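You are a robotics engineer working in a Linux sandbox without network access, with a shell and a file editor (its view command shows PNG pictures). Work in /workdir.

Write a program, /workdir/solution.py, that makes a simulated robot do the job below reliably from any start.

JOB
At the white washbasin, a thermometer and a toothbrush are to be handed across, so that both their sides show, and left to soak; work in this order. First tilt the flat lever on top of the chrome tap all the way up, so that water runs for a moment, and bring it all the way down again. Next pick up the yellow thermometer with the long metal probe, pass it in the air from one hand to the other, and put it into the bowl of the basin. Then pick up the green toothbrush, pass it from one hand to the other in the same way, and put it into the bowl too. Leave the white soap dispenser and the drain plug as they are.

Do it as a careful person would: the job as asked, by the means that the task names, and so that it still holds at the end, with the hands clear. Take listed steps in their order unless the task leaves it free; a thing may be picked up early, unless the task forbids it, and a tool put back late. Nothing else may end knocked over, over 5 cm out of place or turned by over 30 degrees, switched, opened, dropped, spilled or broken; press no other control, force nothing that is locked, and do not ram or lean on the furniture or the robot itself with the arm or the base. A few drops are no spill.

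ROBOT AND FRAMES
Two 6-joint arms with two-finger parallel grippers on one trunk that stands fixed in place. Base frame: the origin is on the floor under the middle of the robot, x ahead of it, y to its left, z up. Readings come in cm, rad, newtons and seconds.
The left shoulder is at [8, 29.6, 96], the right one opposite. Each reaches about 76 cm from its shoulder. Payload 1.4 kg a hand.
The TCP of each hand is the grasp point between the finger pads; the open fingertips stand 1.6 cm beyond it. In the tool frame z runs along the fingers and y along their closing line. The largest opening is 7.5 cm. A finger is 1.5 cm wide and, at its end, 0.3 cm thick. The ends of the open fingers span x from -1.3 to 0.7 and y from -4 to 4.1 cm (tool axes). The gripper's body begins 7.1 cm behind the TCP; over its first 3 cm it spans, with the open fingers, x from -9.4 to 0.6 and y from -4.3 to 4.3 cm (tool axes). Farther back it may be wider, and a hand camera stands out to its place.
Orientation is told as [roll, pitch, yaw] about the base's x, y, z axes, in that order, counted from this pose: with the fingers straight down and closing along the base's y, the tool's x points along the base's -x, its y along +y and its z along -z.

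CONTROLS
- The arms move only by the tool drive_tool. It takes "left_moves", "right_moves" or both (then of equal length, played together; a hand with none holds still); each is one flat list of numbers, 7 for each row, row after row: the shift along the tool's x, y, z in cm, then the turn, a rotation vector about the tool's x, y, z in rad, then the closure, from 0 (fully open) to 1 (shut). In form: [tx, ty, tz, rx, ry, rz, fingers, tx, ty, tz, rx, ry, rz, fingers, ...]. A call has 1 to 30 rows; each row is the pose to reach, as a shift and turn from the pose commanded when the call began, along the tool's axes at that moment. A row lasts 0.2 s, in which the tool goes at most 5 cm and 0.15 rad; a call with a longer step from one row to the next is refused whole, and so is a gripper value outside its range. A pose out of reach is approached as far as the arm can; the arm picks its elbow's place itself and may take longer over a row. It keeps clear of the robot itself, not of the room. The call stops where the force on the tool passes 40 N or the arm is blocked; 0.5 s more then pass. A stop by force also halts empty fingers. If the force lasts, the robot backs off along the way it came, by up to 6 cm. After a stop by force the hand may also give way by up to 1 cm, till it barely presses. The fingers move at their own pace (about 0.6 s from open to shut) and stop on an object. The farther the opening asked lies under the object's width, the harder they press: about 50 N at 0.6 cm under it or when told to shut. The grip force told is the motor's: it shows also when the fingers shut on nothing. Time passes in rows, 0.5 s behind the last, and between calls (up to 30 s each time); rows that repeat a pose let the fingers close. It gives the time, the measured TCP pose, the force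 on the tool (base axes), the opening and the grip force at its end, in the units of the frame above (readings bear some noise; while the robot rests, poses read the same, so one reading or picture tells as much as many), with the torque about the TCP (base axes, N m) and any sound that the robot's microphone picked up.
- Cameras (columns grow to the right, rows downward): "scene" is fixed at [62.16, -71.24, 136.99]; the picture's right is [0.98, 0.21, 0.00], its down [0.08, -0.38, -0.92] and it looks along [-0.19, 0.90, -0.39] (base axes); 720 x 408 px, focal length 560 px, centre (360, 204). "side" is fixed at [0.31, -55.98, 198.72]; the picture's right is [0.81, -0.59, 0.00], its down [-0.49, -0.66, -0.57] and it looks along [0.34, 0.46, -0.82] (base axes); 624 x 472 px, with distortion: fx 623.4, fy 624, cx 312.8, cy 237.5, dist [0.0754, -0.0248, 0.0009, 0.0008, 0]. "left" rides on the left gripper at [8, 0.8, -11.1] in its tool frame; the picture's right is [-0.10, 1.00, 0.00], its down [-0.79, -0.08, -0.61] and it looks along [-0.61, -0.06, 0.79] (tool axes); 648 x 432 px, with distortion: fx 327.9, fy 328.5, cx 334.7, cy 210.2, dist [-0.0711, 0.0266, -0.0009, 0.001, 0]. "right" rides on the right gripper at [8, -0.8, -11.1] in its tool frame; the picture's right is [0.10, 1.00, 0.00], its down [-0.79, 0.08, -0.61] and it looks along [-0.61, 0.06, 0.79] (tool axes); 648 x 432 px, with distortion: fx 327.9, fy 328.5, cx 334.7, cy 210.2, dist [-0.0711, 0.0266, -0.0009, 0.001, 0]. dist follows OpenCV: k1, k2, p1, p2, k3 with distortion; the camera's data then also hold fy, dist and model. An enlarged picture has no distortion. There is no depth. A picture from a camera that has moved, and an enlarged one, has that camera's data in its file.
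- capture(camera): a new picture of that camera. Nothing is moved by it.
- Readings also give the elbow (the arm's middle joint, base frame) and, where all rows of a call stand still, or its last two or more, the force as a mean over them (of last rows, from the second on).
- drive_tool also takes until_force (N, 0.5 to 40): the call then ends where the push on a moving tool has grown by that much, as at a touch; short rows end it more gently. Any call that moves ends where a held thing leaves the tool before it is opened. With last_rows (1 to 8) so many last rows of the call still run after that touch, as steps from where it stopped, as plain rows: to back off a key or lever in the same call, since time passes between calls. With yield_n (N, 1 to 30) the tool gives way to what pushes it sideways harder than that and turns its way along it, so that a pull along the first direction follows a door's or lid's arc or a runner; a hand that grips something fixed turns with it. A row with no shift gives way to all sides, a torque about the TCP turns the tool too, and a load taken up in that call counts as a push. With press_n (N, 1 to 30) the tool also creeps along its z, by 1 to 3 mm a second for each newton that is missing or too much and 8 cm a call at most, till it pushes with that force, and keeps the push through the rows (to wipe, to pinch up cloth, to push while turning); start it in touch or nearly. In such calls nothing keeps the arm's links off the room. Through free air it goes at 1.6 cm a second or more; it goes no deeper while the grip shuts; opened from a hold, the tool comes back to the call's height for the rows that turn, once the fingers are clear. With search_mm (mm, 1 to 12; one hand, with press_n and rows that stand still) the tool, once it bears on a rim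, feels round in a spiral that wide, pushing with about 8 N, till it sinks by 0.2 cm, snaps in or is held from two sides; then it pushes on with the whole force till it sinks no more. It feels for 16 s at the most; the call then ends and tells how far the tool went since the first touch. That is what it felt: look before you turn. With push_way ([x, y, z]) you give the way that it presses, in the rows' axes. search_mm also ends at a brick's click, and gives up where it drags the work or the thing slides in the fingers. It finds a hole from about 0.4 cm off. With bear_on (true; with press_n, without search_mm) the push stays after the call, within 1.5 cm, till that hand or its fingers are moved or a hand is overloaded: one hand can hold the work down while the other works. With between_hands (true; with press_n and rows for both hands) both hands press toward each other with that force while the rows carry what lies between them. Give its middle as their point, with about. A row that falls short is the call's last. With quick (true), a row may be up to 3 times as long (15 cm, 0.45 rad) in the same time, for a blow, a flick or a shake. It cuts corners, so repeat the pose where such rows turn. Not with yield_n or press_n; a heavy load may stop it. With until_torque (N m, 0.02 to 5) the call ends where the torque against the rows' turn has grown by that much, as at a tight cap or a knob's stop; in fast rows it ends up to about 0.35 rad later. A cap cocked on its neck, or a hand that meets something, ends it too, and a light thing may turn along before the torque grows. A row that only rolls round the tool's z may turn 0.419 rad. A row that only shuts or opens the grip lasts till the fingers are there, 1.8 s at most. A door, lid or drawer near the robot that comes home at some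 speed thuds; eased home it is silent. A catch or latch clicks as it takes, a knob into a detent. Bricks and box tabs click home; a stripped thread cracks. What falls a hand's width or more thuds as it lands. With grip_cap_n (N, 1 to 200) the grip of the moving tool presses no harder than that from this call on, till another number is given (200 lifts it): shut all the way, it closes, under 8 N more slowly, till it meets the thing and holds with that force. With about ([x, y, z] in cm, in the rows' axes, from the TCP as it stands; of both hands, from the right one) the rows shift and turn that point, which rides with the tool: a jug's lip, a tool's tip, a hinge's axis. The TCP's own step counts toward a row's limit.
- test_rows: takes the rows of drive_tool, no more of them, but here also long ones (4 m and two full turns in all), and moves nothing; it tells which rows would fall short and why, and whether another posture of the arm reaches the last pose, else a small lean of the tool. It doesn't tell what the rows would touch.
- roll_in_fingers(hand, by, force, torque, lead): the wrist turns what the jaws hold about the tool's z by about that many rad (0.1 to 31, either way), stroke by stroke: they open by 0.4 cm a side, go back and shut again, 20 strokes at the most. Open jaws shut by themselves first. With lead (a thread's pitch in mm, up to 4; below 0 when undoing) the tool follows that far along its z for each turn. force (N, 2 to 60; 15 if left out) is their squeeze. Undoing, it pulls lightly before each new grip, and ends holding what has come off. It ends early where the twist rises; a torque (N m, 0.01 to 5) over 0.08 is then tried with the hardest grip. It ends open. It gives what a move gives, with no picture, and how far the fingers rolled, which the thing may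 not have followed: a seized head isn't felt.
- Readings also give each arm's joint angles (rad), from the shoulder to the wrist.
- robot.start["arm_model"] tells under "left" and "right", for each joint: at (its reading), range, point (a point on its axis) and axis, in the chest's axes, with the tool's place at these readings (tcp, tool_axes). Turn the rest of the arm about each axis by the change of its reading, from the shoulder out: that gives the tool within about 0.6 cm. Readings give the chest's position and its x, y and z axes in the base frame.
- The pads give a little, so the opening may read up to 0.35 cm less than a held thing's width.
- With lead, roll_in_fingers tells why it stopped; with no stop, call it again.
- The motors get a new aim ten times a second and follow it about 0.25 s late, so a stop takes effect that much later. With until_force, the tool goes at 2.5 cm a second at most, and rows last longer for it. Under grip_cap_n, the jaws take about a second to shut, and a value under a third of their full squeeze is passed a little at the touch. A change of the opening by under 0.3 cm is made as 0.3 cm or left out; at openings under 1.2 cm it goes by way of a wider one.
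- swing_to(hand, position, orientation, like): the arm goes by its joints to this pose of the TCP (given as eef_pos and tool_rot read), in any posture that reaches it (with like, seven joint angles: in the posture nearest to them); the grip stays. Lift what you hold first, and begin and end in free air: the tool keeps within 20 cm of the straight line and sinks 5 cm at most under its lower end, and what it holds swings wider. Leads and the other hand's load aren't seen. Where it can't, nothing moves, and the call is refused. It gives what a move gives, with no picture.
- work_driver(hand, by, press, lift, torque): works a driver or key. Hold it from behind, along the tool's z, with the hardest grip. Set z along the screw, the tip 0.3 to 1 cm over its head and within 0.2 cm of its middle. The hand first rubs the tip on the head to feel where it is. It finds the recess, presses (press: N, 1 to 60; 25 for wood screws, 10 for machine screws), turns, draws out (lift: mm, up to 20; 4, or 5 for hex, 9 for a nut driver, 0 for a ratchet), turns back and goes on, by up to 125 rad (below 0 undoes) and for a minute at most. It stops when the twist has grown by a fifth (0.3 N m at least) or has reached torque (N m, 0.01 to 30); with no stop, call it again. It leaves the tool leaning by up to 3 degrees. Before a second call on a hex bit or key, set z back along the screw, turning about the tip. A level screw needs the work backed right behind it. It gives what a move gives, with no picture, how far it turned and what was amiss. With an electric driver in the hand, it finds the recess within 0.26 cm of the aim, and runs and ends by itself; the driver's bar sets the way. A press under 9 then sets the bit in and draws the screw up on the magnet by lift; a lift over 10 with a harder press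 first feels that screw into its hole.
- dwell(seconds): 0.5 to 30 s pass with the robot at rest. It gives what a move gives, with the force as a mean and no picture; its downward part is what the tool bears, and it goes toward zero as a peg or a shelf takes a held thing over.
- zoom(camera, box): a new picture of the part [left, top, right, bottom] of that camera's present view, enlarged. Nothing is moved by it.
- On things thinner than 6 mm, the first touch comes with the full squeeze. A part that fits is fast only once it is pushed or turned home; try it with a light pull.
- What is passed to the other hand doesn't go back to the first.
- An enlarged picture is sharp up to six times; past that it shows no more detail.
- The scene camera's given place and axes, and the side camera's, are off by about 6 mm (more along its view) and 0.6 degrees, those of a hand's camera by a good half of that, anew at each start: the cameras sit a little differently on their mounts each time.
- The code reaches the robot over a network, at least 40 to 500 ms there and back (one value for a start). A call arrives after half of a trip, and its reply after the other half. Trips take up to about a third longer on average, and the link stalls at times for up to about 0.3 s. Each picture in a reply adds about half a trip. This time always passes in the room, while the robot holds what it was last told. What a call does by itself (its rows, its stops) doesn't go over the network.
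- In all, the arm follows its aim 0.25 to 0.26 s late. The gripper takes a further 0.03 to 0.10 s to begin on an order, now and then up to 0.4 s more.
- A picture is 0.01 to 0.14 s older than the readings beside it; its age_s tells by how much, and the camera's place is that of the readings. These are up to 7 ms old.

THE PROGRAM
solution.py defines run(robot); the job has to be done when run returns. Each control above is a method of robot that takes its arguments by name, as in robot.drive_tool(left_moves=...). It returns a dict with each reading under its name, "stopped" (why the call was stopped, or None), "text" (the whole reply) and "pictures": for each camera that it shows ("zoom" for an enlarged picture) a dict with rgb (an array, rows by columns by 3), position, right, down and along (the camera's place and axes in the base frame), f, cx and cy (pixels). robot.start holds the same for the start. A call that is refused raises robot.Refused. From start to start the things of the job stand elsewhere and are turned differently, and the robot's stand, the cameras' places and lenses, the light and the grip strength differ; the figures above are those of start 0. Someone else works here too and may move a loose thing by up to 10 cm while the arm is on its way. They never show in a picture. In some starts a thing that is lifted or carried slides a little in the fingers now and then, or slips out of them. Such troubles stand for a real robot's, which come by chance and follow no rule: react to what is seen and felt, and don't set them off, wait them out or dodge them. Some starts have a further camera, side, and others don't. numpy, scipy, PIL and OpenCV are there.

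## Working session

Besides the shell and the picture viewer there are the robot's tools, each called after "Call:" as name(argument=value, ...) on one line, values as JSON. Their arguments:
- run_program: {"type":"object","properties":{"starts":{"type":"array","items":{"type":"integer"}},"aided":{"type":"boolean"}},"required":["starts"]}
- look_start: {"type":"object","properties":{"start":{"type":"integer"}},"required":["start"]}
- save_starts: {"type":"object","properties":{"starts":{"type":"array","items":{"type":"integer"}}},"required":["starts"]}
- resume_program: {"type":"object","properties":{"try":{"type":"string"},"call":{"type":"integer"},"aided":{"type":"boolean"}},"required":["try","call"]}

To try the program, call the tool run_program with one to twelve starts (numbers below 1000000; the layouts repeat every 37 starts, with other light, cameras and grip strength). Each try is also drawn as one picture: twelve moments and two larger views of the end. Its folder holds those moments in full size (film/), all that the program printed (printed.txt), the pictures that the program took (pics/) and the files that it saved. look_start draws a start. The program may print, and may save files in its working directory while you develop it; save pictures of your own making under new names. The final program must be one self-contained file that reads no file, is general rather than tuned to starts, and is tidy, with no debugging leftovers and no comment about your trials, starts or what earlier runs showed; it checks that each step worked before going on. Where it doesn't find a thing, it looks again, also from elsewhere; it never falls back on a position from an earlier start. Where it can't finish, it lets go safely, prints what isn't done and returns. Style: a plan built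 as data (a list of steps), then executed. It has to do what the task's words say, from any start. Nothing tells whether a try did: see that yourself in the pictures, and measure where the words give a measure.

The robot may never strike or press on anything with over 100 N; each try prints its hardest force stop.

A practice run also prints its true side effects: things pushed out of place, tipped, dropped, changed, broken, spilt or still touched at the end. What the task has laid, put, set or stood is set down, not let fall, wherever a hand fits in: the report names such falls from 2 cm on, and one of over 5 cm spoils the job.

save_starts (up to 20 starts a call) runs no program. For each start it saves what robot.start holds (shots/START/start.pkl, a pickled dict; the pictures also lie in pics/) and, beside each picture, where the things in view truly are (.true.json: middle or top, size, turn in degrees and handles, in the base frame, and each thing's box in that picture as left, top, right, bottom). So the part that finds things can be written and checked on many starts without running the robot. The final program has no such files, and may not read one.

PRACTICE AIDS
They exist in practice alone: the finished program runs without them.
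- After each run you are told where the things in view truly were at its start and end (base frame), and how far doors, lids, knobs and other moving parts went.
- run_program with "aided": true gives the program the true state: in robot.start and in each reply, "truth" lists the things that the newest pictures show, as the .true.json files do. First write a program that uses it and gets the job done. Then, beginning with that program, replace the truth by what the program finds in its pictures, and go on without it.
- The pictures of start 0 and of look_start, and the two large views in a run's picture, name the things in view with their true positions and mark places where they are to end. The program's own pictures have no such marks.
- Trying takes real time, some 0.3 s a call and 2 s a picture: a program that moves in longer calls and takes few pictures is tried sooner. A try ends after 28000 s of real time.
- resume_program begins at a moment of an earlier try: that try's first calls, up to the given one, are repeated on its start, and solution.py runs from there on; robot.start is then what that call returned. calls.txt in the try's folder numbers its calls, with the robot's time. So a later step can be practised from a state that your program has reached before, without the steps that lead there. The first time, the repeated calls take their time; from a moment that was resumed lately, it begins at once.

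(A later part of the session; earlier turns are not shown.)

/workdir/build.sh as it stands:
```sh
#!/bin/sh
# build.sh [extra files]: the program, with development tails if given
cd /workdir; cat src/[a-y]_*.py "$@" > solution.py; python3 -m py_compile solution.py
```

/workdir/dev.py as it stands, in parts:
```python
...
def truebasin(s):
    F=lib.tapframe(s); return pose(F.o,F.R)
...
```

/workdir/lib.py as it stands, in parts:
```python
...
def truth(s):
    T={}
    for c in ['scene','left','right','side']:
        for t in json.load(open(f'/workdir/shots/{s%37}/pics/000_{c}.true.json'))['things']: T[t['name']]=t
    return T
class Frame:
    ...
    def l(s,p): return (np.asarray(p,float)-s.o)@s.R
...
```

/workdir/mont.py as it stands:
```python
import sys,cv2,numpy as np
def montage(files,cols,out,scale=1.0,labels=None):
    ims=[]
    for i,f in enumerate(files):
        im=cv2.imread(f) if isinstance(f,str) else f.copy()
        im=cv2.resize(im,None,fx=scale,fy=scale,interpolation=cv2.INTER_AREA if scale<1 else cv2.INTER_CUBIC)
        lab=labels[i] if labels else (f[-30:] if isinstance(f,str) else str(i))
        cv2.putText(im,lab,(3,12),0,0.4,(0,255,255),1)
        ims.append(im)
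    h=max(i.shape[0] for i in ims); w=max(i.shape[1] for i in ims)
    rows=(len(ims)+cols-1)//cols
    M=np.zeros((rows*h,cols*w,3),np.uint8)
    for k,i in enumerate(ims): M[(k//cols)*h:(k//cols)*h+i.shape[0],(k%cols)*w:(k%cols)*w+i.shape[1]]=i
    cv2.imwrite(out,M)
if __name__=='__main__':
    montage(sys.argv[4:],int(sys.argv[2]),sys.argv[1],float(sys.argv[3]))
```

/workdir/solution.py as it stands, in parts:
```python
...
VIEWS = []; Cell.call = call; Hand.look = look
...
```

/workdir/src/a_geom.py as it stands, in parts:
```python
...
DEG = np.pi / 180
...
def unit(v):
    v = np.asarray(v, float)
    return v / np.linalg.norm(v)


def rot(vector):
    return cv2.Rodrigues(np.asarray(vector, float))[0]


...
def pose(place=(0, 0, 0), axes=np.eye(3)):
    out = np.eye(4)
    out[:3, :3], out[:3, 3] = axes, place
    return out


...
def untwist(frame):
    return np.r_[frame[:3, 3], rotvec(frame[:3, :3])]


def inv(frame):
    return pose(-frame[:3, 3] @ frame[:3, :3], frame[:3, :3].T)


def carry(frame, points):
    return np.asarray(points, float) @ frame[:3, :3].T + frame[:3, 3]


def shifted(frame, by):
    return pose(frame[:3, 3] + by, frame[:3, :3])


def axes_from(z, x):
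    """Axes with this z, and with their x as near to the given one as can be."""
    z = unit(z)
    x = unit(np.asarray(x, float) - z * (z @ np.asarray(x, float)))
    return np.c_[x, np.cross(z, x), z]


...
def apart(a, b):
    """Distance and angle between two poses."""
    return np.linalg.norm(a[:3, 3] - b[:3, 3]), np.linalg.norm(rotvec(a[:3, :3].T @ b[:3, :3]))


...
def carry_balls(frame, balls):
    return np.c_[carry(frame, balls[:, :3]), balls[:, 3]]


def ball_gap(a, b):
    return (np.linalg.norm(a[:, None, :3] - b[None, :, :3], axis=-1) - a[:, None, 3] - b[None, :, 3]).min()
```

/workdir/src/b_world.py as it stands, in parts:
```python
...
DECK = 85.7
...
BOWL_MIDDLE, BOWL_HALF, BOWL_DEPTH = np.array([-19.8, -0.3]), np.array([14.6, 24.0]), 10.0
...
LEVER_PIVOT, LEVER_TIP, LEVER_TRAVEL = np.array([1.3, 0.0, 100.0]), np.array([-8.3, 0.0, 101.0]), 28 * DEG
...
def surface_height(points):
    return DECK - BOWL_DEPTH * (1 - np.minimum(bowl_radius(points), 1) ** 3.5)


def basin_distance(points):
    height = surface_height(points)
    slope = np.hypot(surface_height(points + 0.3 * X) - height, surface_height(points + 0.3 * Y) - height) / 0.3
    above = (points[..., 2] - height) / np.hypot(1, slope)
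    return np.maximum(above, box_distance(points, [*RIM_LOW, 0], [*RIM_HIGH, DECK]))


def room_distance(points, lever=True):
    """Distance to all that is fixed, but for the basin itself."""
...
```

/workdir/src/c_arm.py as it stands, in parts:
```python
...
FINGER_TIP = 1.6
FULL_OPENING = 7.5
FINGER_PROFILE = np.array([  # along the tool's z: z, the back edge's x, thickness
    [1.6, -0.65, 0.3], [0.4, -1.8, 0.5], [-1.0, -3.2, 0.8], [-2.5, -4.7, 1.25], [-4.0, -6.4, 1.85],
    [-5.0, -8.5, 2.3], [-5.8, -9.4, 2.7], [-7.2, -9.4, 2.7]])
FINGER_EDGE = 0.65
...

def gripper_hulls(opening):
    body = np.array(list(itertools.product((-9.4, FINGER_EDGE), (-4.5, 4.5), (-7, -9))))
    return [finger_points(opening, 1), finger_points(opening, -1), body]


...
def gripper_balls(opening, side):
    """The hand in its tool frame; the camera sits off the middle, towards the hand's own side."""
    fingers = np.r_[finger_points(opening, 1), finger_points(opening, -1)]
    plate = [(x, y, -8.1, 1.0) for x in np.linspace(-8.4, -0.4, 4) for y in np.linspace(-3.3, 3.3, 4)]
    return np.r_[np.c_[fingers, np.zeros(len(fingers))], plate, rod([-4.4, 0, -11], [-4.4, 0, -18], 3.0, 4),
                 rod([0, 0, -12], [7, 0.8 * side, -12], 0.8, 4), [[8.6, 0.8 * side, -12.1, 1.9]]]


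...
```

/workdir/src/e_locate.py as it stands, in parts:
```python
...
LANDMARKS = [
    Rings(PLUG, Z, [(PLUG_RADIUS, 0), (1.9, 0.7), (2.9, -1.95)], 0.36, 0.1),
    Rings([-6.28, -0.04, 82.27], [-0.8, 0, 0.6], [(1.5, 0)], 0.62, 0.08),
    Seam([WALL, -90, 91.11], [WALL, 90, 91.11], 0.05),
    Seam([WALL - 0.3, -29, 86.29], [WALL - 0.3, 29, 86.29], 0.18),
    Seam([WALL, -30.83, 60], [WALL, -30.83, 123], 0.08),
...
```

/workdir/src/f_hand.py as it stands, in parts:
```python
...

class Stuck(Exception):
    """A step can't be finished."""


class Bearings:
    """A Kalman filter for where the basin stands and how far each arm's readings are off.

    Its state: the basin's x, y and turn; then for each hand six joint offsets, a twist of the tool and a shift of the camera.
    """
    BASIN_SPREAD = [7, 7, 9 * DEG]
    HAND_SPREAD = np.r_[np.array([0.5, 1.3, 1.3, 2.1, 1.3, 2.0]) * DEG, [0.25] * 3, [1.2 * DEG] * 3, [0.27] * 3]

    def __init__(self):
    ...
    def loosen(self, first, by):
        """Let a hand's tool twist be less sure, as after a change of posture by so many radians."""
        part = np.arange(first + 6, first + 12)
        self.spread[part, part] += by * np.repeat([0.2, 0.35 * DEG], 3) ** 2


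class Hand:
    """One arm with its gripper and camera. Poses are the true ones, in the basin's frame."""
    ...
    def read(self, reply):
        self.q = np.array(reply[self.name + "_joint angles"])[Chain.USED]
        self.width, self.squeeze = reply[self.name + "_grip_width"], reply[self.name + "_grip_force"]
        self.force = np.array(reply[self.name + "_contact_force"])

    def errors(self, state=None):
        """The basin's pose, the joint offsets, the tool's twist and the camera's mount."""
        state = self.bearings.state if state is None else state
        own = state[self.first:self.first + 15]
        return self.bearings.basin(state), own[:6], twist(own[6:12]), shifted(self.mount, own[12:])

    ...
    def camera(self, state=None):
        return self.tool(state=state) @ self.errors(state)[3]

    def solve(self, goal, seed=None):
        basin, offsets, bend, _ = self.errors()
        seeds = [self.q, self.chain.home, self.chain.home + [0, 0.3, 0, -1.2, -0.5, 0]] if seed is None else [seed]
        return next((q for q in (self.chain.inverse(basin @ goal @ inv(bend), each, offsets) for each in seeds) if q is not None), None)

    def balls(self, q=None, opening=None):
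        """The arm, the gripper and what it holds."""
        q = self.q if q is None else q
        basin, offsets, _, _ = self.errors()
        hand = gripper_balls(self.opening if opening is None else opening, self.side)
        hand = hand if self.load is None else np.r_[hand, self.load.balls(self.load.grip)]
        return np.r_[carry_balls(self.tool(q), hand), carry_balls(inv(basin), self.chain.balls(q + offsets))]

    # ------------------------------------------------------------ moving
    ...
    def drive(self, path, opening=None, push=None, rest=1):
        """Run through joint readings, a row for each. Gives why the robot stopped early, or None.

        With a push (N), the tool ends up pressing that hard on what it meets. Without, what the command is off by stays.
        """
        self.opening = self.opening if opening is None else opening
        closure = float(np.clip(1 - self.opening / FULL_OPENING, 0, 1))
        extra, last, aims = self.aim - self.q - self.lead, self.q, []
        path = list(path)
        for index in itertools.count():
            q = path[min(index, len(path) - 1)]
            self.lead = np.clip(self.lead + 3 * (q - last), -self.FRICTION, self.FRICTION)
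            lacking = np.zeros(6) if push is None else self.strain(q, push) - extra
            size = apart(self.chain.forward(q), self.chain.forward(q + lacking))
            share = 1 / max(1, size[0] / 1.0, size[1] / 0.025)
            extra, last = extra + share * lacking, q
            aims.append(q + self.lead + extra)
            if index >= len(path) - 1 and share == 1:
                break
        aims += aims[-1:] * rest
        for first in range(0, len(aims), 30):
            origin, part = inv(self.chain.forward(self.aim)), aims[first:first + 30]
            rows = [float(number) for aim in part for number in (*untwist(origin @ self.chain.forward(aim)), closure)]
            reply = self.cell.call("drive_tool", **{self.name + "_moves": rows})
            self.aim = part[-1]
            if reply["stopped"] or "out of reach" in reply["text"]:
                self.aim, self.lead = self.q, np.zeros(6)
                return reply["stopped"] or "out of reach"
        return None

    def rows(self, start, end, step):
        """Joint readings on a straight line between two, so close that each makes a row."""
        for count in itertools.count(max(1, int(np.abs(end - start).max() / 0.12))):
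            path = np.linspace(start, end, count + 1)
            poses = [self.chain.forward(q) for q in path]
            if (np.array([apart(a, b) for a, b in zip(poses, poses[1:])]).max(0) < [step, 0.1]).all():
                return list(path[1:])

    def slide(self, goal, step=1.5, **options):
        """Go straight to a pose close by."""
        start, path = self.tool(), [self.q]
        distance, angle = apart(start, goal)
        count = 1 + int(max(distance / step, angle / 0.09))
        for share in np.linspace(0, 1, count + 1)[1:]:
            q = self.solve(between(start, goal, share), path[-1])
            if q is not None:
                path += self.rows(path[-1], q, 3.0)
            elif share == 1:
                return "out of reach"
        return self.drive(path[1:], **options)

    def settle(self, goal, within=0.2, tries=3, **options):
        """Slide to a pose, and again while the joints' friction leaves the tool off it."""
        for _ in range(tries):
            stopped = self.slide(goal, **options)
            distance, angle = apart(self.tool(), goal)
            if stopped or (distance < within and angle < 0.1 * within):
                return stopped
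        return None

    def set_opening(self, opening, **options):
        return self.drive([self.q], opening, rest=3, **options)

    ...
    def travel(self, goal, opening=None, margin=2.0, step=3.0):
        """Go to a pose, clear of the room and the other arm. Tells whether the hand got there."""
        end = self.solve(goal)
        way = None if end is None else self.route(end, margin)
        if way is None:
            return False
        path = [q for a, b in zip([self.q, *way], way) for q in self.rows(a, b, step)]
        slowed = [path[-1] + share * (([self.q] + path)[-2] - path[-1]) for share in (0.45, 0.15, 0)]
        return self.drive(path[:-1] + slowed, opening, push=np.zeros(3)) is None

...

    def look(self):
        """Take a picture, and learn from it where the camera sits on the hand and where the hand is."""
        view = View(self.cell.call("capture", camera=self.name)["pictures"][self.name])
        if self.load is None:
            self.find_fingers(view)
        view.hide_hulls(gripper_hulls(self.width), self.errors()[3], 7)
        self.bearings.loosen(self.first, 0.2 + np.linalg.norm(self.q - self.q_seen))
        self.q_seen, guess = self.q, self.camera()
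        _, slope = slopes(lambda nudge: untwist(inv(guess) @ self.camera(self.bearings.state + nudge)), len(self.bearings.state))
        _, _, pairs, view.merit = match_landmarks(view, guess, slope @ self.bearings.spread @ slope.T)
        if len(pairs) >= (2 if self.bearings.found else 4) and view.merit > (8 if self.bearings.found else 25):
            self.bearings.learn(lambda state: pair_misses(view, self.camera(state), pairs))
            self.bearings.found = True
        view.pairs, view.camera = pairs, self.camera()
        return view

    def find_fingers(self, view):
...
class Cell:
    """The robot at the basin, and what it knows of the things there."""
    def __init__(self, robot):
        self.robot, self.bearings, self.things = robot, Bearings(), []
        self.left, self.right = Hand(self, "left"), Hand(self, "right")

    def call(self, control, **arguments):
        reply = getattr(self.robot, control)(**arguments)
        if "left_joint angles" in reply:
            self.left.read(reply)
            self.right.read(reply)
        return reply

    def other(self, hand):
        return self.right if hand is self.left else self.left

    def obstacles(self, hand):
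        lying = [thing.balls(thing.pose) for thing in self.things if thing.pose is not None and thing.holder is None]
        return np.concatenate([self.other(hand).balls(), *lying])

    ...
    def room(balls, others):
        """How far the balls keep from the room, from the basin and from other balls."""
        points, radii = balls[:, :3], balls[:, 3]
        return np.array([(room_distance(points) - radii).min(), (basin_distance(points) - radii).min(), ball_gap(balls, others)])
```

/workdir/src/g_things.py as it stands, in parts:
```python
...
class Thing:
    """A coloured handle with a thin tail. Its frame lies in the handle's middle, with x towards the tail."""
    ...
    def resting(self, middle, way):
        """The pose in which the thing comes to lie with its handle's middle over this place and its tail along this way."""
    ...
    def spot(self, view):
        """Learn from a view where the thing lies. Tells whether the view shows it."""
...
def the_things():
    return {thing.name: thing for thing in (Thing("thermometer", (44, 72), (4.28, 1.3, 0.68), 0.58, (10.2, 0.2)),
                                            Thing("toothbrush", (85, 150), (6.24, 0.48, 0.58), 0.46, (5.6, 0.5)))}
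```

```bash
cd /workdir && python3 - <<'E'
s=open('src/f_hand.py').read()
s=s.replace('''class Bearings:''','''class Slipped(Exception):
    """A thing is no longer in the hand that carried it."""


class Bearings:''')
s=s.replace('''        hand = gripper_balls(self.opening if opening is None else opening, self.side)
''','''        hand = gripper_balls(round(self.width if opening is None else opening, 1), self.side)
''')
s=s.replace('''        extra, last, aims = self.aim - self.q - self.lead, self.q, []
''','''        extra, last, aims = self.aim - self.q - self.lead, self.q, [self.aim]
''')
s=s.replace('''            aims.append(q + self.lead + extra)
''','''            aims += self.rows(aims[-1], q + self.lead + extra, 4.7, 0.14)
''')
s=s.replace('''        aims += aims[-1:] * rest
''','''        aims = aims[1:] + aims[-1:] * rest
''')
s=s.replace('''            self.aim = part[-1]
            if reply["stopped"] or "out of reach" in reply["text"]:
                self.aim, self.lead = self.q, np.zeros(6)
                return reply["stopped"] or "out of reach"
        return None

    def rows(self, start, end, step):''','''            stopped = reply["stopped"] or "out of reach" in reply["text"]
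            self.aim, self.lead = (self.q, np.zeros(6)) if stopped else (part[-1], self.lead)
            if self.load is not None and self.width < EMPTY:
                raise Slipped(self.release().name)
            if stopped:
                return False
        return True

    def hold(self, thing, frame):
        """Note that the fingers hold the thing, which has this pose."""
        grip = inv(self.tool()) @ frame
        along = unit(grip[:3, 0] * [1, 0, 1])
        self.load, thing.holder, thing.pose = thing, self, None
        thing.grip = pose(grip[:3, 3] * [1, 0, 1], axes_from(np.cross(along, np.sign(grip[1, 1]) * Y), along))

    def release(self):
        thing, self.load = self.load, None
        thing.holder = None
        return thing

    def rows(self, start, end, step, turn=0.1):''')
s=s.replace("max(1, int(np.abs(end - start).max() / 0.12))","max(1, int(np.abs(end - start).max() / (1.2 * turn)))").replace("< [step, 0.1]).all()","< [step, turn]).all()")
s=s.replace("a row for each. Gives why the robot stopped early, or None.","a row for each. Tells whether the robot ran them all.")
s=s.replace('''            elif share == 1:
                return "out of reach"''','''            elif share == 1:
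                return False''')
s=s.replace('''            stopped = self.slide(goal, **options)
            distance, angle = apart(self.tool(), goal)
            if stopped or (distance < within and angle < 0.1 * within):
                return stopped
        return None''','''            if not self.slide(goal, **options):
                return False
            distance, angle = apart(self.tool(), goal)
            if distance < within and angle < 0.1 * within:
                break
        return True''')
s=s.replace("return self.drive(path[:-1] + slowed, opening, push=np.zeros(3)) is None","return self.drive(path[:-1] + slowed, opening, push=NO_PUSH)")
s=s.replace('''class Stuck(Exception):''','''EMPTY = 0.35  # under this opening the shut fingers hold nothing
NO_PUSH = np.zeros(3)


class Stuck(Exception):''')
s=s.replace('''    def look(self):
        """Take a picture, and learn from it where the camera sits on the hand and where the hand is."""''','''    def look(self, at_basin=True):
        """Take a picture, and learn from it where the camera sits on the hand and where the hand is."""''')
s=s.replace('''        self.bearings.loosen(self.first, 0.2 + np.linalg.norm(self.q - self.q_seen))
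''','''        if at_basin:
            self.find_landmarks(view)
        view.camera = self.camera()
        return view

    def find_landmarks(self, view):
        self.bearings.loosen(self.first, 0.2 + np.linalg.norm(self.q - self.q_seen))
''')
s=s.replace('''        _, _, pairs, view.merit = match''','''        _, _, pairs, merit = match''').replace("and view.merit > (8","and merit > (8")
s=s.replace('''        view.pairs, view.camera = pairs, self.camera()
        return view
''','')
s=s.replace("robot, Bearings(), []","robot, Bearings(), the_things()")
s=s.replace("for thing in self.things if thing.pose is not None and thing.holder is None]","for thing in self.things.values() if thing.pose is not None]")
s=s.replace('''    def solve(self, goal, seed=None):''','''    def awkwardness(self, q):
        """A cost that grows as the joints near their limits."""
        return np.sum(np.maximum(0, 1 - np.minimum(q - self.chain.low, self.chain.high - q) / 0.35) ** 2)

    def solve(self, goal, seed=None):''')
open('src/f_hand.py','w').write(s)

s=open('src/a_geom.py').read()
s=s.replace('''def axes_from(''','''def backed(tool, by):
    """A tool's pose, drawn back along its fingers."""
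    return shifted(tool, -by * tool[:3, 2])


def axes_from(''')
s+='''

def lack(gaps, wanted):
    """A cost for gaps that are smaller than wanted: 1 for each that is just closed."""
    return np.sum(np.maximum(0, 1 - np.divide(gaps, wanted)) ** 2)
'''
open('src/a_geom.py','w').write(s)

s=open('src/c_arm.py').read()
s=s.replace('''def gripper_hulls(''','''def finger_gap(tool, other):
    """How far the fingers of two hands that close along one line keep from each other."""
    z = np.linspace(-4, FINGER_TIP, 29)
    outline = np.r_[np.c_[np.interp(z, *FINGER_PROFILE[::-1, :2].T), 0 * z, z, 0 * z], np.c_[0 * z + FINGER_EDGE, 0 * z, z, 0 * z]]
    return ball_gap(carry_balls(tool, outline), carry_balls(other, outline))


def gripper_hulls(''')
open('src/c_arm.py','w').write(s)
E
cat > src/h_tap.py <<'E'


# ---------------------------------------------------------------- looking round

def leaning(place, pitch, turn=0.0, roll=0.0):
    """A tool pose. Unturned, the camera is on the near side and the fingers are pitched from straight down to the wall."""
    return pose(place, rot(-roll * DEG * Y) @ rot(turn * DEG * Z) @ axes_from([np.sin(pitch * DEG), 0, -np.cos(pitch * DEG)], -X))


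LOOKOUTS = {  # a hand waits at its first one
    "right": [leaning([-33, 0, 106], 38), leaning([-30, 7, 102], 15, -10), leaning([-31, -7, 100], 12, -10), leaning([-38, 6, 106], 40, -20)],
    "left": [leaning([-9, 35, 96], 18, -90, 5), leaning([-4, 22, 98], 30, -90, 10), leaning([-20, 20, 97], 12, -90),
             leaning([-30, 24, 98], 20, -90)]}


def survey(hand):
    """Look, and note where the things lie. Gives those that were seen."""
    view = hand.look()
    lying = [thing for thing in hand.cell.things.values() if thing.holder is None]
    return [thing for thing in lying if hand.bearings.found and thing.spot(view)]


def stand_by(hand):
    """Take an empty hand out of the way."""
    goal = LOOKOUTS[hand.name][0]
    return apart(hand.tool(), goal)[0] < 3 or any(hand.travel(each, FULL_OPENING) for each in (goal, shifted(goal, [-4, 0, -2])))


def find_basin(cell):
    hand = cell.right
    hand.slide(shifted(hand.tool(), 8 * Z), step=3)
    for lookout in [LOOKOUTS["right"][i] for i in (0, 3, 1, 0)]:
        if hand.travel(lookout):
            survey(hand)
        if cell.bearings.found:
            return
    raise Stuck("the basin wasn't found")


def look_for(cell, thing):
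    """Look from one place after another till the thing is seen."""
    for lookouts in zip(LOOKOUTS["right"], LOOKOUTS["left"]):
        for hand, lookout in zip((cell.right, cell.left), lookouts):
            if hand.travel(lookout, FULL_OPENING) and thing in survey(hand):
                return
            stand_by(hand)
    raise Stuck(f"the {thing.name} wasn't found")


# ---------------------------------------------------------------- the tap

FORK_OPENING = 2.4
FORK_AXES = axes_from([np.cos(15 * DEG), 0, -np.sin(15 * DEG)], -Y)


def fork_pose(angle, way=0):
    """Where the fingers, one over the lever's end and one under it, hold it at this angle when pushing up (1) or down (-1)."""
    return pose(LEVER_PIVOT + rot(angle * Y) @ (LEVER_TIP - LEVER_PIVOT + 0.7 * X + 0.7 * way * Z), FORK_AXES)


def lever_angle(hand, way):
    """The lever's angle, as the finger that pushes it tells."""
    tool = hand.tool()
    pad = carry(tool, np.outer(np.linspace(-4, FINGER_TIP, 29), Z) - way * np.sign(tool[2, 1]) * hand.width / 2 * Y) - LEVER_PIVOT
    radii = np.hypot(pad[:, 0], pad[:, 2])
    angles = np.arctan2(pad[:, 2], -pad[:, 0]) - np.arcsin((LEVER_TIP[2] - LEVER_PIVOT[2] - 0.3 * way) / radii)
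    on_lever = radii <= max(np.linalg.norm(LEVER_TIP - LEVER_PIVOT), radii.min())
    return way * (way * angles[on_lever]).max()


def fork_lever(cell):
    """Put the right hand's fingers round the lever's end."""
    hand = cell.right
    for _ in range(3):
        if hand.travel(backed(fork_pose(0), 7), FORK_OPENING):
            hand.look()
            hand.settle(backed(fork_pose(0), 3.5))
            if hand.slide(fork_pose(0)) and apart(hand.tool(), fork_pose(0))[0] < 0.9:
                return
            hand.slide(backed(fork_pose(0), 7), push=NO_PUSH)
    raise Stuck("the fingers didn't get round the lever")


def swing_lever(cell, direction):
    """Push the lever up or down, harder each time, till it stands at its stop and gives no more."""
    hand, way = cell.right, {"up": 1, "down": -1}[direction]
    end = LEVER_TRAVEL if way > 0 else 0.0
    angle = lever_angle(hand, way)
    for force in (3, 4.5, 5.5, 6, 6.5, 6.5, 6.5):
        aim = angle + np.clip(end - angle, -(9 - force) * 4.5 * DEG, (9 - force) * 4.5 * DEG)
        ran = hand.slide(fork_pose(aim, way), step=0.6, push=way * force * rot(aim * Y) @ Z)
        before, angle = angle, lever_angle(hand, way)
        if way * (angle - end) > 9 * DEG:
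            break
        if way * ((angle if ran else before) - end) > -3 * DEG and (abs(angle - before) < 1.3 * DEG or not ran):
            hand.slide(fork_pose(end, way), push=NO_PUSH)
            return
    raise Stuck(f"the lever didn't go all the way {direction}")


def let_run(cell, seconds):
    cell.call("dwell", seconds=seconds)


def leave_lever(cell):
    hand = cell.right
    if not hand.slide(backed(fork_pose(0, -1), 8), push=NO_PUSH):
        raise Stuck("the hand didn't come clear of the lever")
E
cat > src/i_pick.py <<'E'


# ---------------------------------------------------------------- picking up

def grasp(offset, sign, lean, roll, depth):
    """A tool pose in a thing's frame: from above, with the camera towards its +x or -x end and leaning that way.

    The handle's axis passes between the fingers at this offset from its middle, and at this depth beyond the TCP.
    """
    axes = rot(roll * DEG * X) @ axes_from(-Z, sign * X) @ rot(-lean * DEG * Y)
    return pose(offset * X - depth * axes[:, 2], axes)


def landed(tool, balls):
    """The tool's pose, raised or lowered till these balls (in its frame) just touch the basin."""
    balls = carry_balls(tool, balls)
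    return shifted(tool, np.max(surface_height(balls[:, :3]) + balls[:, 3] - balls[:, 2]) * Z)


def crowding(hand, tool, opening, others):
    """A cost for how close the gripper is to the room, the basin and other things, with its fingertips down."""
    balls = gripper_balls(opening, hand.side)
    upper, balls = balls[:, 2] < -2, carry_balls(tool, balls)
    gaps = [(room_distance(balls[:, :3]) - balls[:, 3]).min(), (basin_distance(balls[upper, :3]) - balls[upper, 3]).min(), ball_gap(balls, others)]
    return lack(gaps, [1.2, 1.2, 1.0]) + 10 * (min(gaps[:2]) < 0.1)


def arm_cost(hand, tools, others):
    """A cost for the arm's postures at these tool poses, one after the other; inf if it can't take one of them."""
    cost, q = 0.0, None
    for tool in tools:
        q = hand.solve(tool, q)
        gaps = [0] if q is None else hand.cell.room(hand.links(q), others)
        if min(gaps) < 0.5:
            return np.inf
        cost += (hand.awkwardness(q) + lack(gaps, 3.0)) / len(tools)
    return cost


def cheapest(options, further_cost, most=150):
    """Of options (cost, ...), the one whose cost and further cost are least together. None if none will do."""
    best, least = None, 10.0
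    for option in sorted(options, key=lambda each: each[0])[:most]:
        if option[0] >= least:
            break
        total = option[0] + further_cost(*option[1:])
        if total < least:
            best, least = option[1:], total
    return best


def plan_pick(cell, thing, hand):
    """The grasp (in the thing's frame) and the opening with which this hand best picks the thing up, or None."""
    others = np.concatenate([cell.other(hand).balls(), *(each.balls(each.pose) for each in cell.things.values()
                                                         if each is not thing and each.pose is not None)])
    close = others[np.linalg.norm(others[:, :3] - thing.pose[:3, 3], axis=1) < 28]
    close, options = close if len(close) else others, []
    shares = (-0.45, 0.45) if thing.taker is None else (-0.4, 0.1, 0.45)
    for share, sign, lean, roll, play in itertools.product(shares, (1, -1), (10, 25, 35, 42), (0, -7, 7, -14, 14, -20, 20), (2.2, 1.6, 1.2)):
        opening = round(2 * thing.half[1] + play, 1)
        tool = landed(thing.pose @ grasp(share * thing.half[0], sign, lean, roll, 1.1), gripper_balls(opening, hand.side)[:4 * 0 + 200])
        cost = (roll / 16) ** 2 + ((lean - 27) / 30) ** 2 + 0.5 * (2.2 - play) ** 2 + 0.15 * (share * sign < 0)
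        options.append((cost + 3 * crowding(hand, tool, opening, close), tool, opening))
    best = cheapest(options, lambda tool, _: arm_cost(hand, [tool, backed(tool, 6)], others), 400)
    return None if best is None else (inv(thing.pose) @ best[0], best[1])


def close_in(hand, thing, grip, opening):
    """Bring the open fingers close over the thing, while watching it. Tells whether it still lies as planned."""
    planned = thing.pose
    if not hand.travel(backed(planned @ grip, 6), opening, margin=1.5):
        return False
    for distance in (3.0, None):
        if thing not in survey(hand):
            thing.pose = None
            return False
        shift, turn = apart(thing.pose, planned)
        if shift > 1.5 or turn > 10 * DEG:
            return False
        if distance is not None and not hand.settle(backed(thing.pose @ grip, distance), within=0.15):
            return False
    return True


def take_up(hand, thing, grip):
    """Go down round the thing, shut the fingers and lift. Tells whether they hold it."""
    tool = landed(thing.pose @ grip, gripper_balls(round(hand.width, 1), hand.side))
    hand.slide(backed(tool, -0.5), step=0.6)
    if hand.tool()[2, 3] < tool[2, 3] + 0.7:
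        hand.set_opening(0, push=-2 * Z)
        if hand.width > EMPTY:
            hand.hold(thing, thing.pose)
            hand.slide(shifted(hand.tool(), [-1, 0, 3.5]), step=0.7, push=NO_PUSH)
            return True
        hand.set_opening(2 * thing.half[1] + 1.6, push=NO_PUSH)
    hand.slide(backed(tool, 6), push=NO_PUSH)
    return False


def check_grip(hand, at_basin=True):
    """See how the thing now sits in the fingers. Tells whether the picture showed that."""
    thing, view = hand.load, hand.look(at_basin)
    fits = filter(None, (thing.fit(hand.tool() @ thing.grip @ pose(slid * X), Thing.IN_HAND, [view]) for slid in (0, -2, 2)))
    fit = next((each for each in fits if each[1] > 0.6), None)
    if fit is not None:
        thing.grip = inv(hand.tool()) @ fit[0]
    return fit is not None


def pick_up(cell, name):
    thing = cell.things[name]
    for _ in range(8):
        if thing.pose is None:
            look_for(cell, thing)
        for hand in (cell.left, cell.right) if thing.taker is None else (thing.taker, cell.other(thing.taker)):
            stand_by(cell.other(hand))
            plan = plan_pick(cell, thing, hand)
            if plan is not None:
                break
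        else:
            raise Stuck(f"no hand can get at the {name}")
        if close_in(hand, thing, *plan) and take_up(hand, thing, plan[0]):
            check_grip(hand)
            return
    raise Stuck(f"the {name} couldn't be picked up")
E
sed -i 's/\[:4 \* 0 + 200\]//' src/i_pick.py
python3 - <<'E'
s=open('/workdir/src/f_hand.py').read()
s=s.replace('''        q = self.q if q is None else q
        basin, offsets, _, _ = self.errors()
        hand = gripper''','''        q = self.q if q is None else q
        hand = gripper''')
s=s.replace('''carry_balls(inv(basin), self.chain.balls(q + offsets))]
''','''self.links(q)]

    def links(self, q):
        basin, offsets, _, _ = self.errors()
        return carry_balls(inv(basin), self.chain.balls(q + offsets))
''')
open('/workdir/src/f_hand.py','w').write(s)
E
cat > src/j_pass.py <<'E'


# ---------------------------------------------------------------- passing across

OPPOSITE = pose(axes=rot(np.pi * X))


def seat(thing):
    """A frame of the held thing, in the tool's: along the handle towards the camera, and with its z towards the hand."""
    along = thing.grip[:3, 0] * np.sign(thing.grip[0, 0])
    return pose(thing.grip[:3, 3], axes_from(np.cross(Y, along), along))


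def second_grasp(thing, lean):
    """Where the other hand takes the held thing, from the opposite side: its tool's pose in the holder's tool frame."""
    def cost(tool):
        return lack(finger_gap(np.eye(4), tool), 2.2) + 0.05 * (np.linalg.norm(tool[:3, 3] - thing.grip[:3, 3]) / thing.half[0]) ** 2

    offsets = np.linspace(-1, 1, 21) * (thing.half[0] - 1.7)
    return min((seat(thing) @ OPPOSITE @ grasp(offset, 1, lean, 0, 0.3) for offset in offsets), key=cost)


def plan_pass(cell, thing):
    """The giver's tool pose over the bowl and the taker's lean, or None. Both cameras are on the robot's side."""
    giver, taker = thing.holder, cell.other(thing.holder)
    lying = np.concatenate([[[0, 0, 0, 0]], *(each.balls(each.pose) for each in cell.things.values() if each.pose is not None)])
    grasps, options = {lean: second_grasp(thing, lean) for lean in (18, 28)}, []
    for x, y, z, heading, roll in itertools.product((-21, -24), (2, 6), (92, 95), (120, 135, 150, 165), (-20, 0, 20)):
        axes = rot(heading * DEG * Z) @ rot(roll * DEG * X) @ axes_from(-giver.side * Y, X)
        tool = pose([x, y, z], axes) @ inv(seat(thing))
        held = np.r_[gripper_balls(3.0, giver.side), thing.balls(thing.grip)]
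        for lean, second in grasps.items():
            both = carry_balls(tool, np.r_[held, carry_balls(second, gripper_balls(FULL_OPENING, taker.side))])
            cost = 3 * lack(cell.room(both, lying), 3.5) + 0.05 * (z - 92) + 0.02 * np.hypot(x + 21, y - 2) + (roll / 60) ** 2
            options.append((cost + 0.1 * (lean < 20), tool, lean))

    def arms(tool, lean):
        return arm_cost(giver, [tool], lying) + arm_cost(taker, [tool @ grasps[lean], backed(tool @ grasps[lean], 8)], lying)

    return cheapest(options, arms)


def reach_across(giver, taker, lean):
    """Bring the taker's open fingers round the held thing. Gives the thing's pose as the taker sees it, or None."""
    thing, views = giver.load, []
    frame = giver.tool() @ thing.grip
    for distance in (7.0, 3.5, 0.0):
        goal = backed(frame @ inv(thing.grip) @ second_grasp(thing, lean), distance)
        if not (taker.settle(goal, within=0.25, step=1.0) if views else taker.travel(goal, FULL_OPENING - 1.5)):
            return None
        views.append(taker.look(at_basin=False))
        fit = thing.fit(giver.tool() @ thing.grip, Thing.OFFERED, views)
        if fit is not None:
            frame = fit[0]
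        elif distance > 5:
            views = views[:1]
    return frame


def pass_across(cell, name):
    thing = cell.things[name]
    giver, taker = thing.holder, cell.other(thing.holder)
    if thing.taker is giver:
        return
    for _ in range(4):
        plan = plan_pass(cell, thing)
        if plan is None or not giver.travel(plan[0], step=2.0):
            stand_by(taker)
            continue
        check_grip(giver, at_basin=False)
        frame = reach_across(giver, taker, plan[1])
        if frame is not None:
            taker.set_opening(0)
            if abs(taker.width - giver.width) < 0.5 and taker.width > EMPTY:
                taker.hold(giver.release(), frame)
                thing.taker = taker
                giver.set_opening(giver.width + 2.5)
                giver.slide(backed(giver.tool(), 7), step=1.0, push=NO_PUSH)
                taker.set_opening(0, push=NO_PUSH)
                return
            taker.set_opening(FULL_OPENING - 1.5)
        taker.slide(backed(taker.tool(), 6), push=NO_PUSH)
    raise Stuck(f"the {name} couldn't be passed across")


# ---------------------------------------------------------------- laying in the bowl

def lowered(hand, rest):
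    """The tool's pose when the held thing is as near to this resting pose as the fingers let it come, and its fall from there."""
    thing = hand.load
    sign = np.sign(thing.grip[0, 0])
    tool = pose(rest[:3, 3], axes_from(rest[:3, 2], sign * rest[:3, 0])) @ inv(seat(thing))
    down = landed(tool, np.r_[gripper_balls(round(hand.width + 1.2, 1), hand.side), thing.balls(thing.grip)])
    return down, down[2, 3] - tool[2, 3]


def plan_lay(cell, hand):
    """Where in the bowl the held thing is best laid, or None."""
    thing, others, options = hand.load, cell.obstacles(hand), []
    for x, y, heading in itertools.product(np.arange(-28, -11, 1.5), np.arange(-12, 15, 2), np.arange(0, 360, 15)):
        way = rot(heading * DEG * Z) @ X
        rest = thing.resting(np.array([x, y, 0]) - thing.tail[0] / 2 * way, way)
        balls = thing.balls(rest)
        gaps = (room_distance(balls[:, :3]) - balls[:, 3]).min(), ball_gap(balls, others)
        height = balls[:, 2].max() - (DECK - BOWL_DEPTH)
        if min(gaps) > 0.8 and height < 4.5:
            tool, fall = lowered(hand, rest)
            cost = 2 * lack(gaps, 2.5) + (height / 4) ** 2 + 0.3 * fall + (rest[2, 3] - surface_height(rest[:3, 3]) - thing.half[2]) / 2
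            options.append((cost + 3 * crowding(hand, tool, round(hand.width + 1.5, 1), others), rest, tool))
    best = cheapest(options, lambda _, tool: arm_cost(hand, [tool, shifted(tool, 5 * Z)], others), 300)
    return None if best is None else best[0]


def in_bowl(thing):
    return thing.pose is not None and thing.balls(thing.pose)[:, 2].max() < DECK - 2


def lay_in_bowl(cell, name):
    thing = cell.things[name]
    hand = thing.holder
    stand_by(cell.other(hand))
    for _ in range(3):
        check_grip(hand, at_basin=False)
        rest = plan_lay(cell, hand)
        if rest is None or not hand.travel(shifted(lowered(hand, rest)[0], 4 * Z), step=2.0):
            continue
        check_grip(hand)
        tool = lowered(hand, rest)[0]
        hand.settle(shifted(tool, 2 * Z), within=0.3)
        hand.slide(shifted(tool, -0.6 * Z), step=0.4)
        if hand.tool()[2, 3] > tool[2, 3] + 1.2:
            hand.slide(shifted(tool, 5 * Z), push=NO_PUSH)
            continue
        hand.release().pose = rest
        hand.set_opening(hand.width + 1.5)
        hand.slide(shifted(backed(hand.tool(), 5), 2 * Z), step=1.0, push=NO_PUSH)
        if thing not in survey(hand):
            thing.pose = None
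            look_for(cell, thing)
        if in_bowl(thing):
            return
        raise Slipped(name)
    raise Stuck(f"the {name} couldn't be laid in the bowl")
E
cat > src/k_run.py <<'E'


# ---------------------------------------------------------------- the job

def stand_back(cell):
    if not all([stand_by(cell.left), stand_by(cell.right)]):
        raise Stuck("the hands didn't come clear")


def look_over(cell):
    """Let the left hand find its bearings, and both hands see the things."""
    for hand in (cell.right, cell.left):
        if hand.travel(LOOKOUTS[hand.name][0], FULL_OPENING):
            survey(hand)
    if cell.left.travel(LOOKOUTS["left"][1]):
        survey(cell.left)


PLAN = [
    (find_basin,),
    (fork_lever,),
    (swing_lever, "up"),
    (let_run, 1.0),
    (swing_lever, "down"),
    (leave_lever,),
    (look_over,),
    (pick_up, "thermometer"),
    (pass_across, "thermometer"),
    (lay_in_bowl, "thermometer"),
    (pick_up, "toothbrush"),
    (pass_across, "toothbrush"),
    (lay_in_bowl, "toothbrush"),
    (stand_back,),
]


def run(robot):
    cell, index, slips = Cell(robot), 0, 0
    while index < len(PLAN):
        step, *arguments = PLAN[index]
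        try:
            step(cell, *arguments)
            index += 1
        except Slipped as slip:
            slips += 1
            if slips > 5:
                return
            index = PLAN.index((pick_up, *slip.args))
        except (Stuck, robot.Refused) as trouble:
            print("Not done:", trouble)
            return
E
cat > devtail.py <<'E'


# ======== development only
import pickle, time, traceback
np.set_printoptions(precision=2, suppress=True, linewidth=200)
LOG = []; TRUTH = {}; VIEWS = []; OUT = open('dbg.txt', 'w'); NAMES = {'thermometer': 'bath thermometer', 'toothbrush': 'toothbrush'}
def dbg(*a): print(*a, file=OUT, flush=True)
def wrap(owner, name):
    def deco(f):
        old = owner[name] if isinstance(owner, dict) else getattr(owner, name)
        new = lambda *a, **k: f(old, *a, **k)
        new.__name__ = name
        if isinstance(owner, dict): owner[name] = new
        else: setattr(owner, name, new)
    return deco
G = globals()
@wrap(Cell, 'call')
def _(old, self, control, **arguments):
    reply = old(self, control, **arguments); G['CELL'] = self
    for t in reply.get('truth') or []: TRUTH[t['name']] = t
    self.now = reply.get('time', getattr(self, 'now', 0)); self.calls = getattr(self, 'calls', 0) + 1
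    LOG.append((control, arguments, {k: v for k, v in reply.items() if k != 'pictures'}, self.bearings.state.copy(), None))
    extra = [l[:200] for l in reply['text'].split('\n') if l and not l.startswith(('left_', 'right_', 'chest', 'time:', 'truth')) and 'joints allow' not in l and 'stops so far' not in l]
    if extra and control not in ('capture', 'zoom'): dbg('   !', self.calls, reply.get('stopped'), extra)
    return reply
@wrap(G, 'match_landmarks')
def _(old, view, *a):
    r = old(view, *a); view.pairs, view.merit = r[2:]; return r
@wrap(Hand, 'look')
def _(old, self, *a, **k):
    before = self.tool(); v = old(self, *a, **k); d = untwist(inv(before) @ self.tool())
    dbg('  look', self.cell.calls, self.name, ''.join(str(LANDMARKS.index(m)) for m, _, _ in getattr(v, 'pairs', [])), round(getattr(v, 'merit', 0)), 'at', self.tool()[:3, 3], 'step', d[:3], (d[3:] / DEG).round(1))
    VIEWS.append(dict(call=self.cell.calls, hand=self.name, camera=v.camera, tool=self.tool(), width=self.width, mount=self.errors()[3], truth=dict(TRUTH), basin=self.errors()[0],
                      things={n: (t.pose, t.holder and t.holder.tool() @ t.grip) for n, t in self.cell.things.items()}))
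    return v
def off(thing, frame):
    t = TRUTH.get(NAMES[thing.name])
    if not t or 'basin tap collar' not in TRUTH or 'washbasin' not in TRUTH: return ''
    B = inv(pose([*TRUTH['basin tap collar']['centre'][:2], 0], rot(TRUTH['washbasin']['yaw'] * DEG * Z)))
    mid = carry(frame, thing.tail[0] / 2 * X); a = B[:3, :3] @ rot(t['yaw'] * DEG * Z) @ X
    return f"err {mid - carry(B, t['centre'])} yaw {np.degrees(np.arctan2(np.cross(a, frame[:3, 0])[2], a @ frame[:3, 0])):.0f} tilt {t['tilt']}"
def tell(f): return f"{f[:3, 3].round(1)} x{f[:3, 0]} z{f[:3, 2]}"
@wrap(Thing, 'spot')
def _(old, self, view):
    r = old(self, view)
    if r: dbg('    spot', self.name, self.pose[:3, 3].round(1), round(np.arctan2(self.pose[1, 0], self.pose[0, 0]) / DEG), f'v{self.tail_votes:.1f}', off(self, self.pose))
    return r
@wrap(Thing, 'fit')
def _(old, self, guess, slack, views):
    r = old(self, guess, slack, views)
    if slack is Thing.IN_HAND or slack is Thing.OFFERED:
        d = None if r is None else untwist(inv(guess) @ r[0])
        dbg('    fit', 'hand' if slack is Thing.IN_HAND else 'offer', None if r is None else f'{r[1]:.2f} {d[:3]} {(d[3:] / DEG).round()} {off(self, r[0])}')
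        VIEWS[-1]['fit'] = (self.name, guess, r and r[0])
    return r
@wrap(Hand, 'travel')
def _(old, self, goal, *a, **k):
    r = old(self, goal, *a, **k)
    if not r: dbg('  travel FAILED', self.name, tell(goal), self.solve(goal) is not None)
    return r
@wrap(Hand, 'set_opening')
def _(old, self, opening, **k):
    before = self.tool(); r = old(self, opening, **k); dbg('  grip', self.cell.calls, self.name, round(opening, 1), '->', self.width, self.squeeze, 'at', self.tool()[:3, 3], 'moved', self.tool()[:3, 3] - before[:3, 3], 'F', bforce(self)); return r
@wrap(G, 'lever_angle')
def _(old, hand, way):
    r = old(hand, way); dbg('  lever', round(r / DEG, 1), bforce(hand)); return r
for _n in ('plan_pick', 'plan_pass', 'plan_lay'):
    @wrap(G, _n)
    def _(old, cell, *a, _n=_n):
        t0 = time.process_time(); r = old(cell, *a)
        dbg('  ' + _n, f'{time.process_time() - t0:.1f}s', None if r is None else tell(r) if _n == 'plan_lay' else (tell(r[0]), r[1])); return r
for _n in ('close_in', 'take_up'):
    @wrap(G, _n)
    def _(old, hand, *a, _n=_n):
        r = old(hand, *a); dbg('  ' + _n, hand.name, r); return r
def _logged(step):
    def f(cell, *a):
        dbg('STEP', step.__name__, *a, 'call', getattr(cell, 'calls', 0), 't', getattr(cell, 'now', 0))
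        try: return step(cell, *a)
        except Exception as e: dbg('  RAISED', repr(e), '' if isinstance(e, (Stuck, Slipped)) else traceback.format_exc()); raise
    return f
_steps = {s[0]: _logged(s[0]) for s in PLAN}
PLAN[:] = [(_steps[s[0]], *s[1:]) for s in PLAN]; pick_up = _steps[pick_up]
def save(): pickle.dump((LOG, VIEWS), open('dev.pkl', 'wb'))
def bforce(h): return (h.force @ h.errors()[0][:3, :3]).round(1)
@wrap(G, 'run')
def _(old, robot):
    try: old(robot)
    finally: save(); dbg('END', CELL.calls, CELL.now)
E
./build.sh devtail.py; python3 - <<'E'
import sys; sys.path.insert(0,'/workdir')
from dev import *
d=pickle.load(open('/workdir/shots/0/start.pkl','rb')); print(d.keys()); print(d['pictures']['left'].keys()); print(np.array(d['arm_model']['left']['range']))
E
```

```text
dict_keys(['stopped', 'text', 'time', 'left_eef_pos', 'left_tool_rot', 'left_contact_force', 'left_ft_torque', 'left_grip_width', 'left_grip_force', 'left_joint angles', 'left_elbow', 'right_eef_pos', 'right_tool_rot', 'right_contact_force', 'right_ft_torque', 'right_grip_width', 'right_grip_force', 'right_joint angles', 'right_elbow', 'chest position', 'chest axes', 'pictures', 'arm_model'])
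dict_keys(['position', 'right', 'down', 'along', 'f', 'cx', 'cy', 'fy', 'dist', 'model', 'age_s', 'rgb'])
[[-2.58  3.02]
 [-1.54  2.06]
 [ 0.    0.  ]
 [ 0.03  3.05]
 [-1.54  1.54]
 [ 0.03  3.11]
 [-2.06  2.06]]
```

```bash
cd /workdir && cat > dry.py <<'E'
from dev import *
import sys
class Fake:
    class Refused(Exception): pass
    def __init__(s,n): s.start=pickle.load(open(f'shots/{n}/start.pkl','rb'))
def drive(self,path,opening=None,push=None,rest=1):
    self.q=self.aim=list(path)[-1]; self.cell.rows+=len(list(path))
    if opening is not None: self.opening=opening; self.width=opening if opening>0 else self.cell.w
    return True
Hand.drive=drive
def survey(hand): return list(hand.cell.things.values())
def check_grip(hand,at_basin=True): return True
Hand.look=lambda self,at_basin=True:None
Thing.fit=lambda self,g,s,v:(g,1)
Cell.call=lambda *a,**k:None
def setup(s):
    c=Cell(Fake(s)); B=truebasin(s); c.bearings.state[:]=0; c.bearings.state[:3]=B[0,3],B[1,3],np.arctan2(B[1,0],B[0,0]); c.bearings.found=True; c.rows=0; T=lib.truth(s); B=inv(B)
    for n,t in c.things.items():
        tt=T['bath thermometer' if n[1]=='h' else 'toothbrush']; a=B[:3,:3]@rot(tt['yaw']*DEG*Z)@X; t.pose=t.resting(carry(B,tt['centre'])-a*t.tail[0]/2,a)
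    return c
def desc(g): return f'off {g[0,3]:4.1f} sg {np.sign(g[0,0]):+.0f} lean {np.arcsin(abs(g[0,2]))/DEG:.0f} roll {np.arcsin(g[2,1])/DEG:3.0f}'
OUT=[]
def spy(n,f):
    old=globals()[n]
    def g(*a):
        t0=time.time(); r=old(*a); OUT.append(f'{n[5:]} {time.time()-t0:.1f}s '+('None' if r is None else f(r,*a))); return r
    globals()[n]=g
spy('plan_pick',lambda r,c,t,h:f'{h.name[0]} {t.pose[:2,3].round(1)} {desc(r[0])} w{r[1]}')
spy('plan_pass',lambda r,c,t:f'{r[0][:3,3].round()} l{r[1]}')
spy('plan_lay',lambda r,c,h:f'{carry(r,h.load.tail[0]/2*X).round(1)} {np.arctan2(r[1,0],r[0,0])/DEG:.0f} f{lowered(h,r)[1]:.1f}')
_t=Hand.travel
def travel(self,goal,*a,**k):
    r=_t(self,goal,*a,**k)
    if not r: OUT.append(f'FAIL {self.name} {goal[:3,3].round()} ik={self.solve(goal) is not None}')
    return r
Hand.travel=travel
def job(c,names=None):
    for n in names or c.things:
        c.w=2*c.things[n].half[1]
        try: pick_up(c,n); pass_across(c,n); lay_in_bowl(c,n)
        except Stuck as e: OUT.append('STUCK '+str(e))
        print('   ',' | '.join(OUT)); OUT.clear()
if __name__=='__main__':
  for s in map(int,sys.argv[1:]):
    c=setup(s); print(s); find_basin(c); look_over(c); job(c); stand_back(c)
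E
time python3 dry.py 0 1 5
```

```text
0Traceback (most recent call last):
  File "/workdir/dry.py", line 45, in <module>
    c=setup(s); print(s); find_basin(c); look_over(c); job(c); stand_back(c)
                          ~~~~~~~~~~^^^
  File "/workdir/src/h_tap.py", line 34, in find_basin
    survey(hand)
    ~~~~~~^^^^^^
  File "/workdir/src/h_tap.py", line 20, in survey
    return [thing for thing in lying if hand.bearings.found and thing.spot(view)]
                                                                ~~~~~~~~~~^^^^^^
  File "/workdir/src/g_things.py", line 129, in spot
    self.tail_votes += self.tail_vote(view, frame)
                       ~~~~~~~~~~~~~~^^^^^^^^^^^^^
  File "/workdir/src/g_things.py", line 92, in tail_vote
    run = complex(*np.diff(view.pixels(carry(frame, steps[[0, 3]])), axis=0)[0])
                           ^^^^^^^^^^^
AttributeError: 'NoneType' object has no attribute 'pixels'

real	0m0.527s
user	0m0.633s
sys	0m0.083s
```

```bash
cd /workdir && sed -i '1s/.*/exec(open("\/workdir\/dev.py").read())/' dry.py && time python3 dry.py 0 1 5
```

```text
0
    pick 0.2s l [ 1.6 13. ] off -1.5 sg +1 lean 25 roll  20 w4.8 | pass 0.7s [-19.   6.  95.] l28 | lay 4.0s [-25.   -4.   77.2] 105 f0.6
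    pick 0.4s l [-9.3 24.8] off  3.3 sg +1 lean 25 roll   0 w3.2 | pass 0.5s [-23.   5.  92.] l28 | lay 3.7s [-20.5  10.   78.3] -165 f0.1 | FAIL right [-16.  11.  83.] ik=True | lay 3.7s [-20.5  10.   78.3] -165 f0.1 | FAIL right [-16.  11.  83.] ik=True | lay 3.7s [-20.5  10.   78.3] -165 f0.1 | FAIL right [-16.  11.  83.] ik=True | STUCK the toothbrush couldn't be laid in the bowl
1
    pick 0.2s l [1.3 8.4] off  2.4 sg +1 lean 25 roll  14 w4.2 | pass 0.4s [-22.   4.  95.] l28 | lay 4.0s [-25.   -0.   76.8] 90 f1.2
    pick 0.2s l [-4.7 11.4] off  3.4 sg +1 lean 35 roll   0 w3.2 | pass 0.5s [-23.   5.  95.] l28 | lay 3.7s [-19.   10.   78.3] 165 f0.0 | FAIL right [-15.   9.  83.] ik=True | lay 3.6s [-19.   10.   78.3] 165 f0.0 | FAIL right [-15.   9.  83.] ik=True | lay 3.7s [-19.   10.   78.3] 165 f0.0 | FAIL right [-15.   9.  83.] ik=True | STUCK the toothbrush couldn't be laid in the bowl
5
    pick 0.2s l [ 0.5 15.4] off -2.6 sg -1 lean 35 roll   7 w4.8 | pass 0.4s [-25.   4.  95.] l28 | FAIL left [-25.   4.  95.] ik=True | pass 0.4s [-25.   4.  95.] l28 | FAIL left [-25.   4.  95.] ik=True | pass 0.4s [-25.   4.  95.] l28 | FAIL left [-25.   4.  95.] ik=True | pass 0.4s [-25.   4.  95.] l28 | FAIL left [-25.   4.  95.] ik=True | STUCK the thermometer couldn't be passed across
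    pick 0.4s l [-4.7 10.4] off  3.4 sg +1 lean 35 roll   0 w3.2 | pass 0.4s [-23.   5.  95.] l28 | lay 3.9s [-25.   -2.   76.8] 90 f0.9
real	0m59.410s
user	0m59.511s
sys	0m0.072s
```

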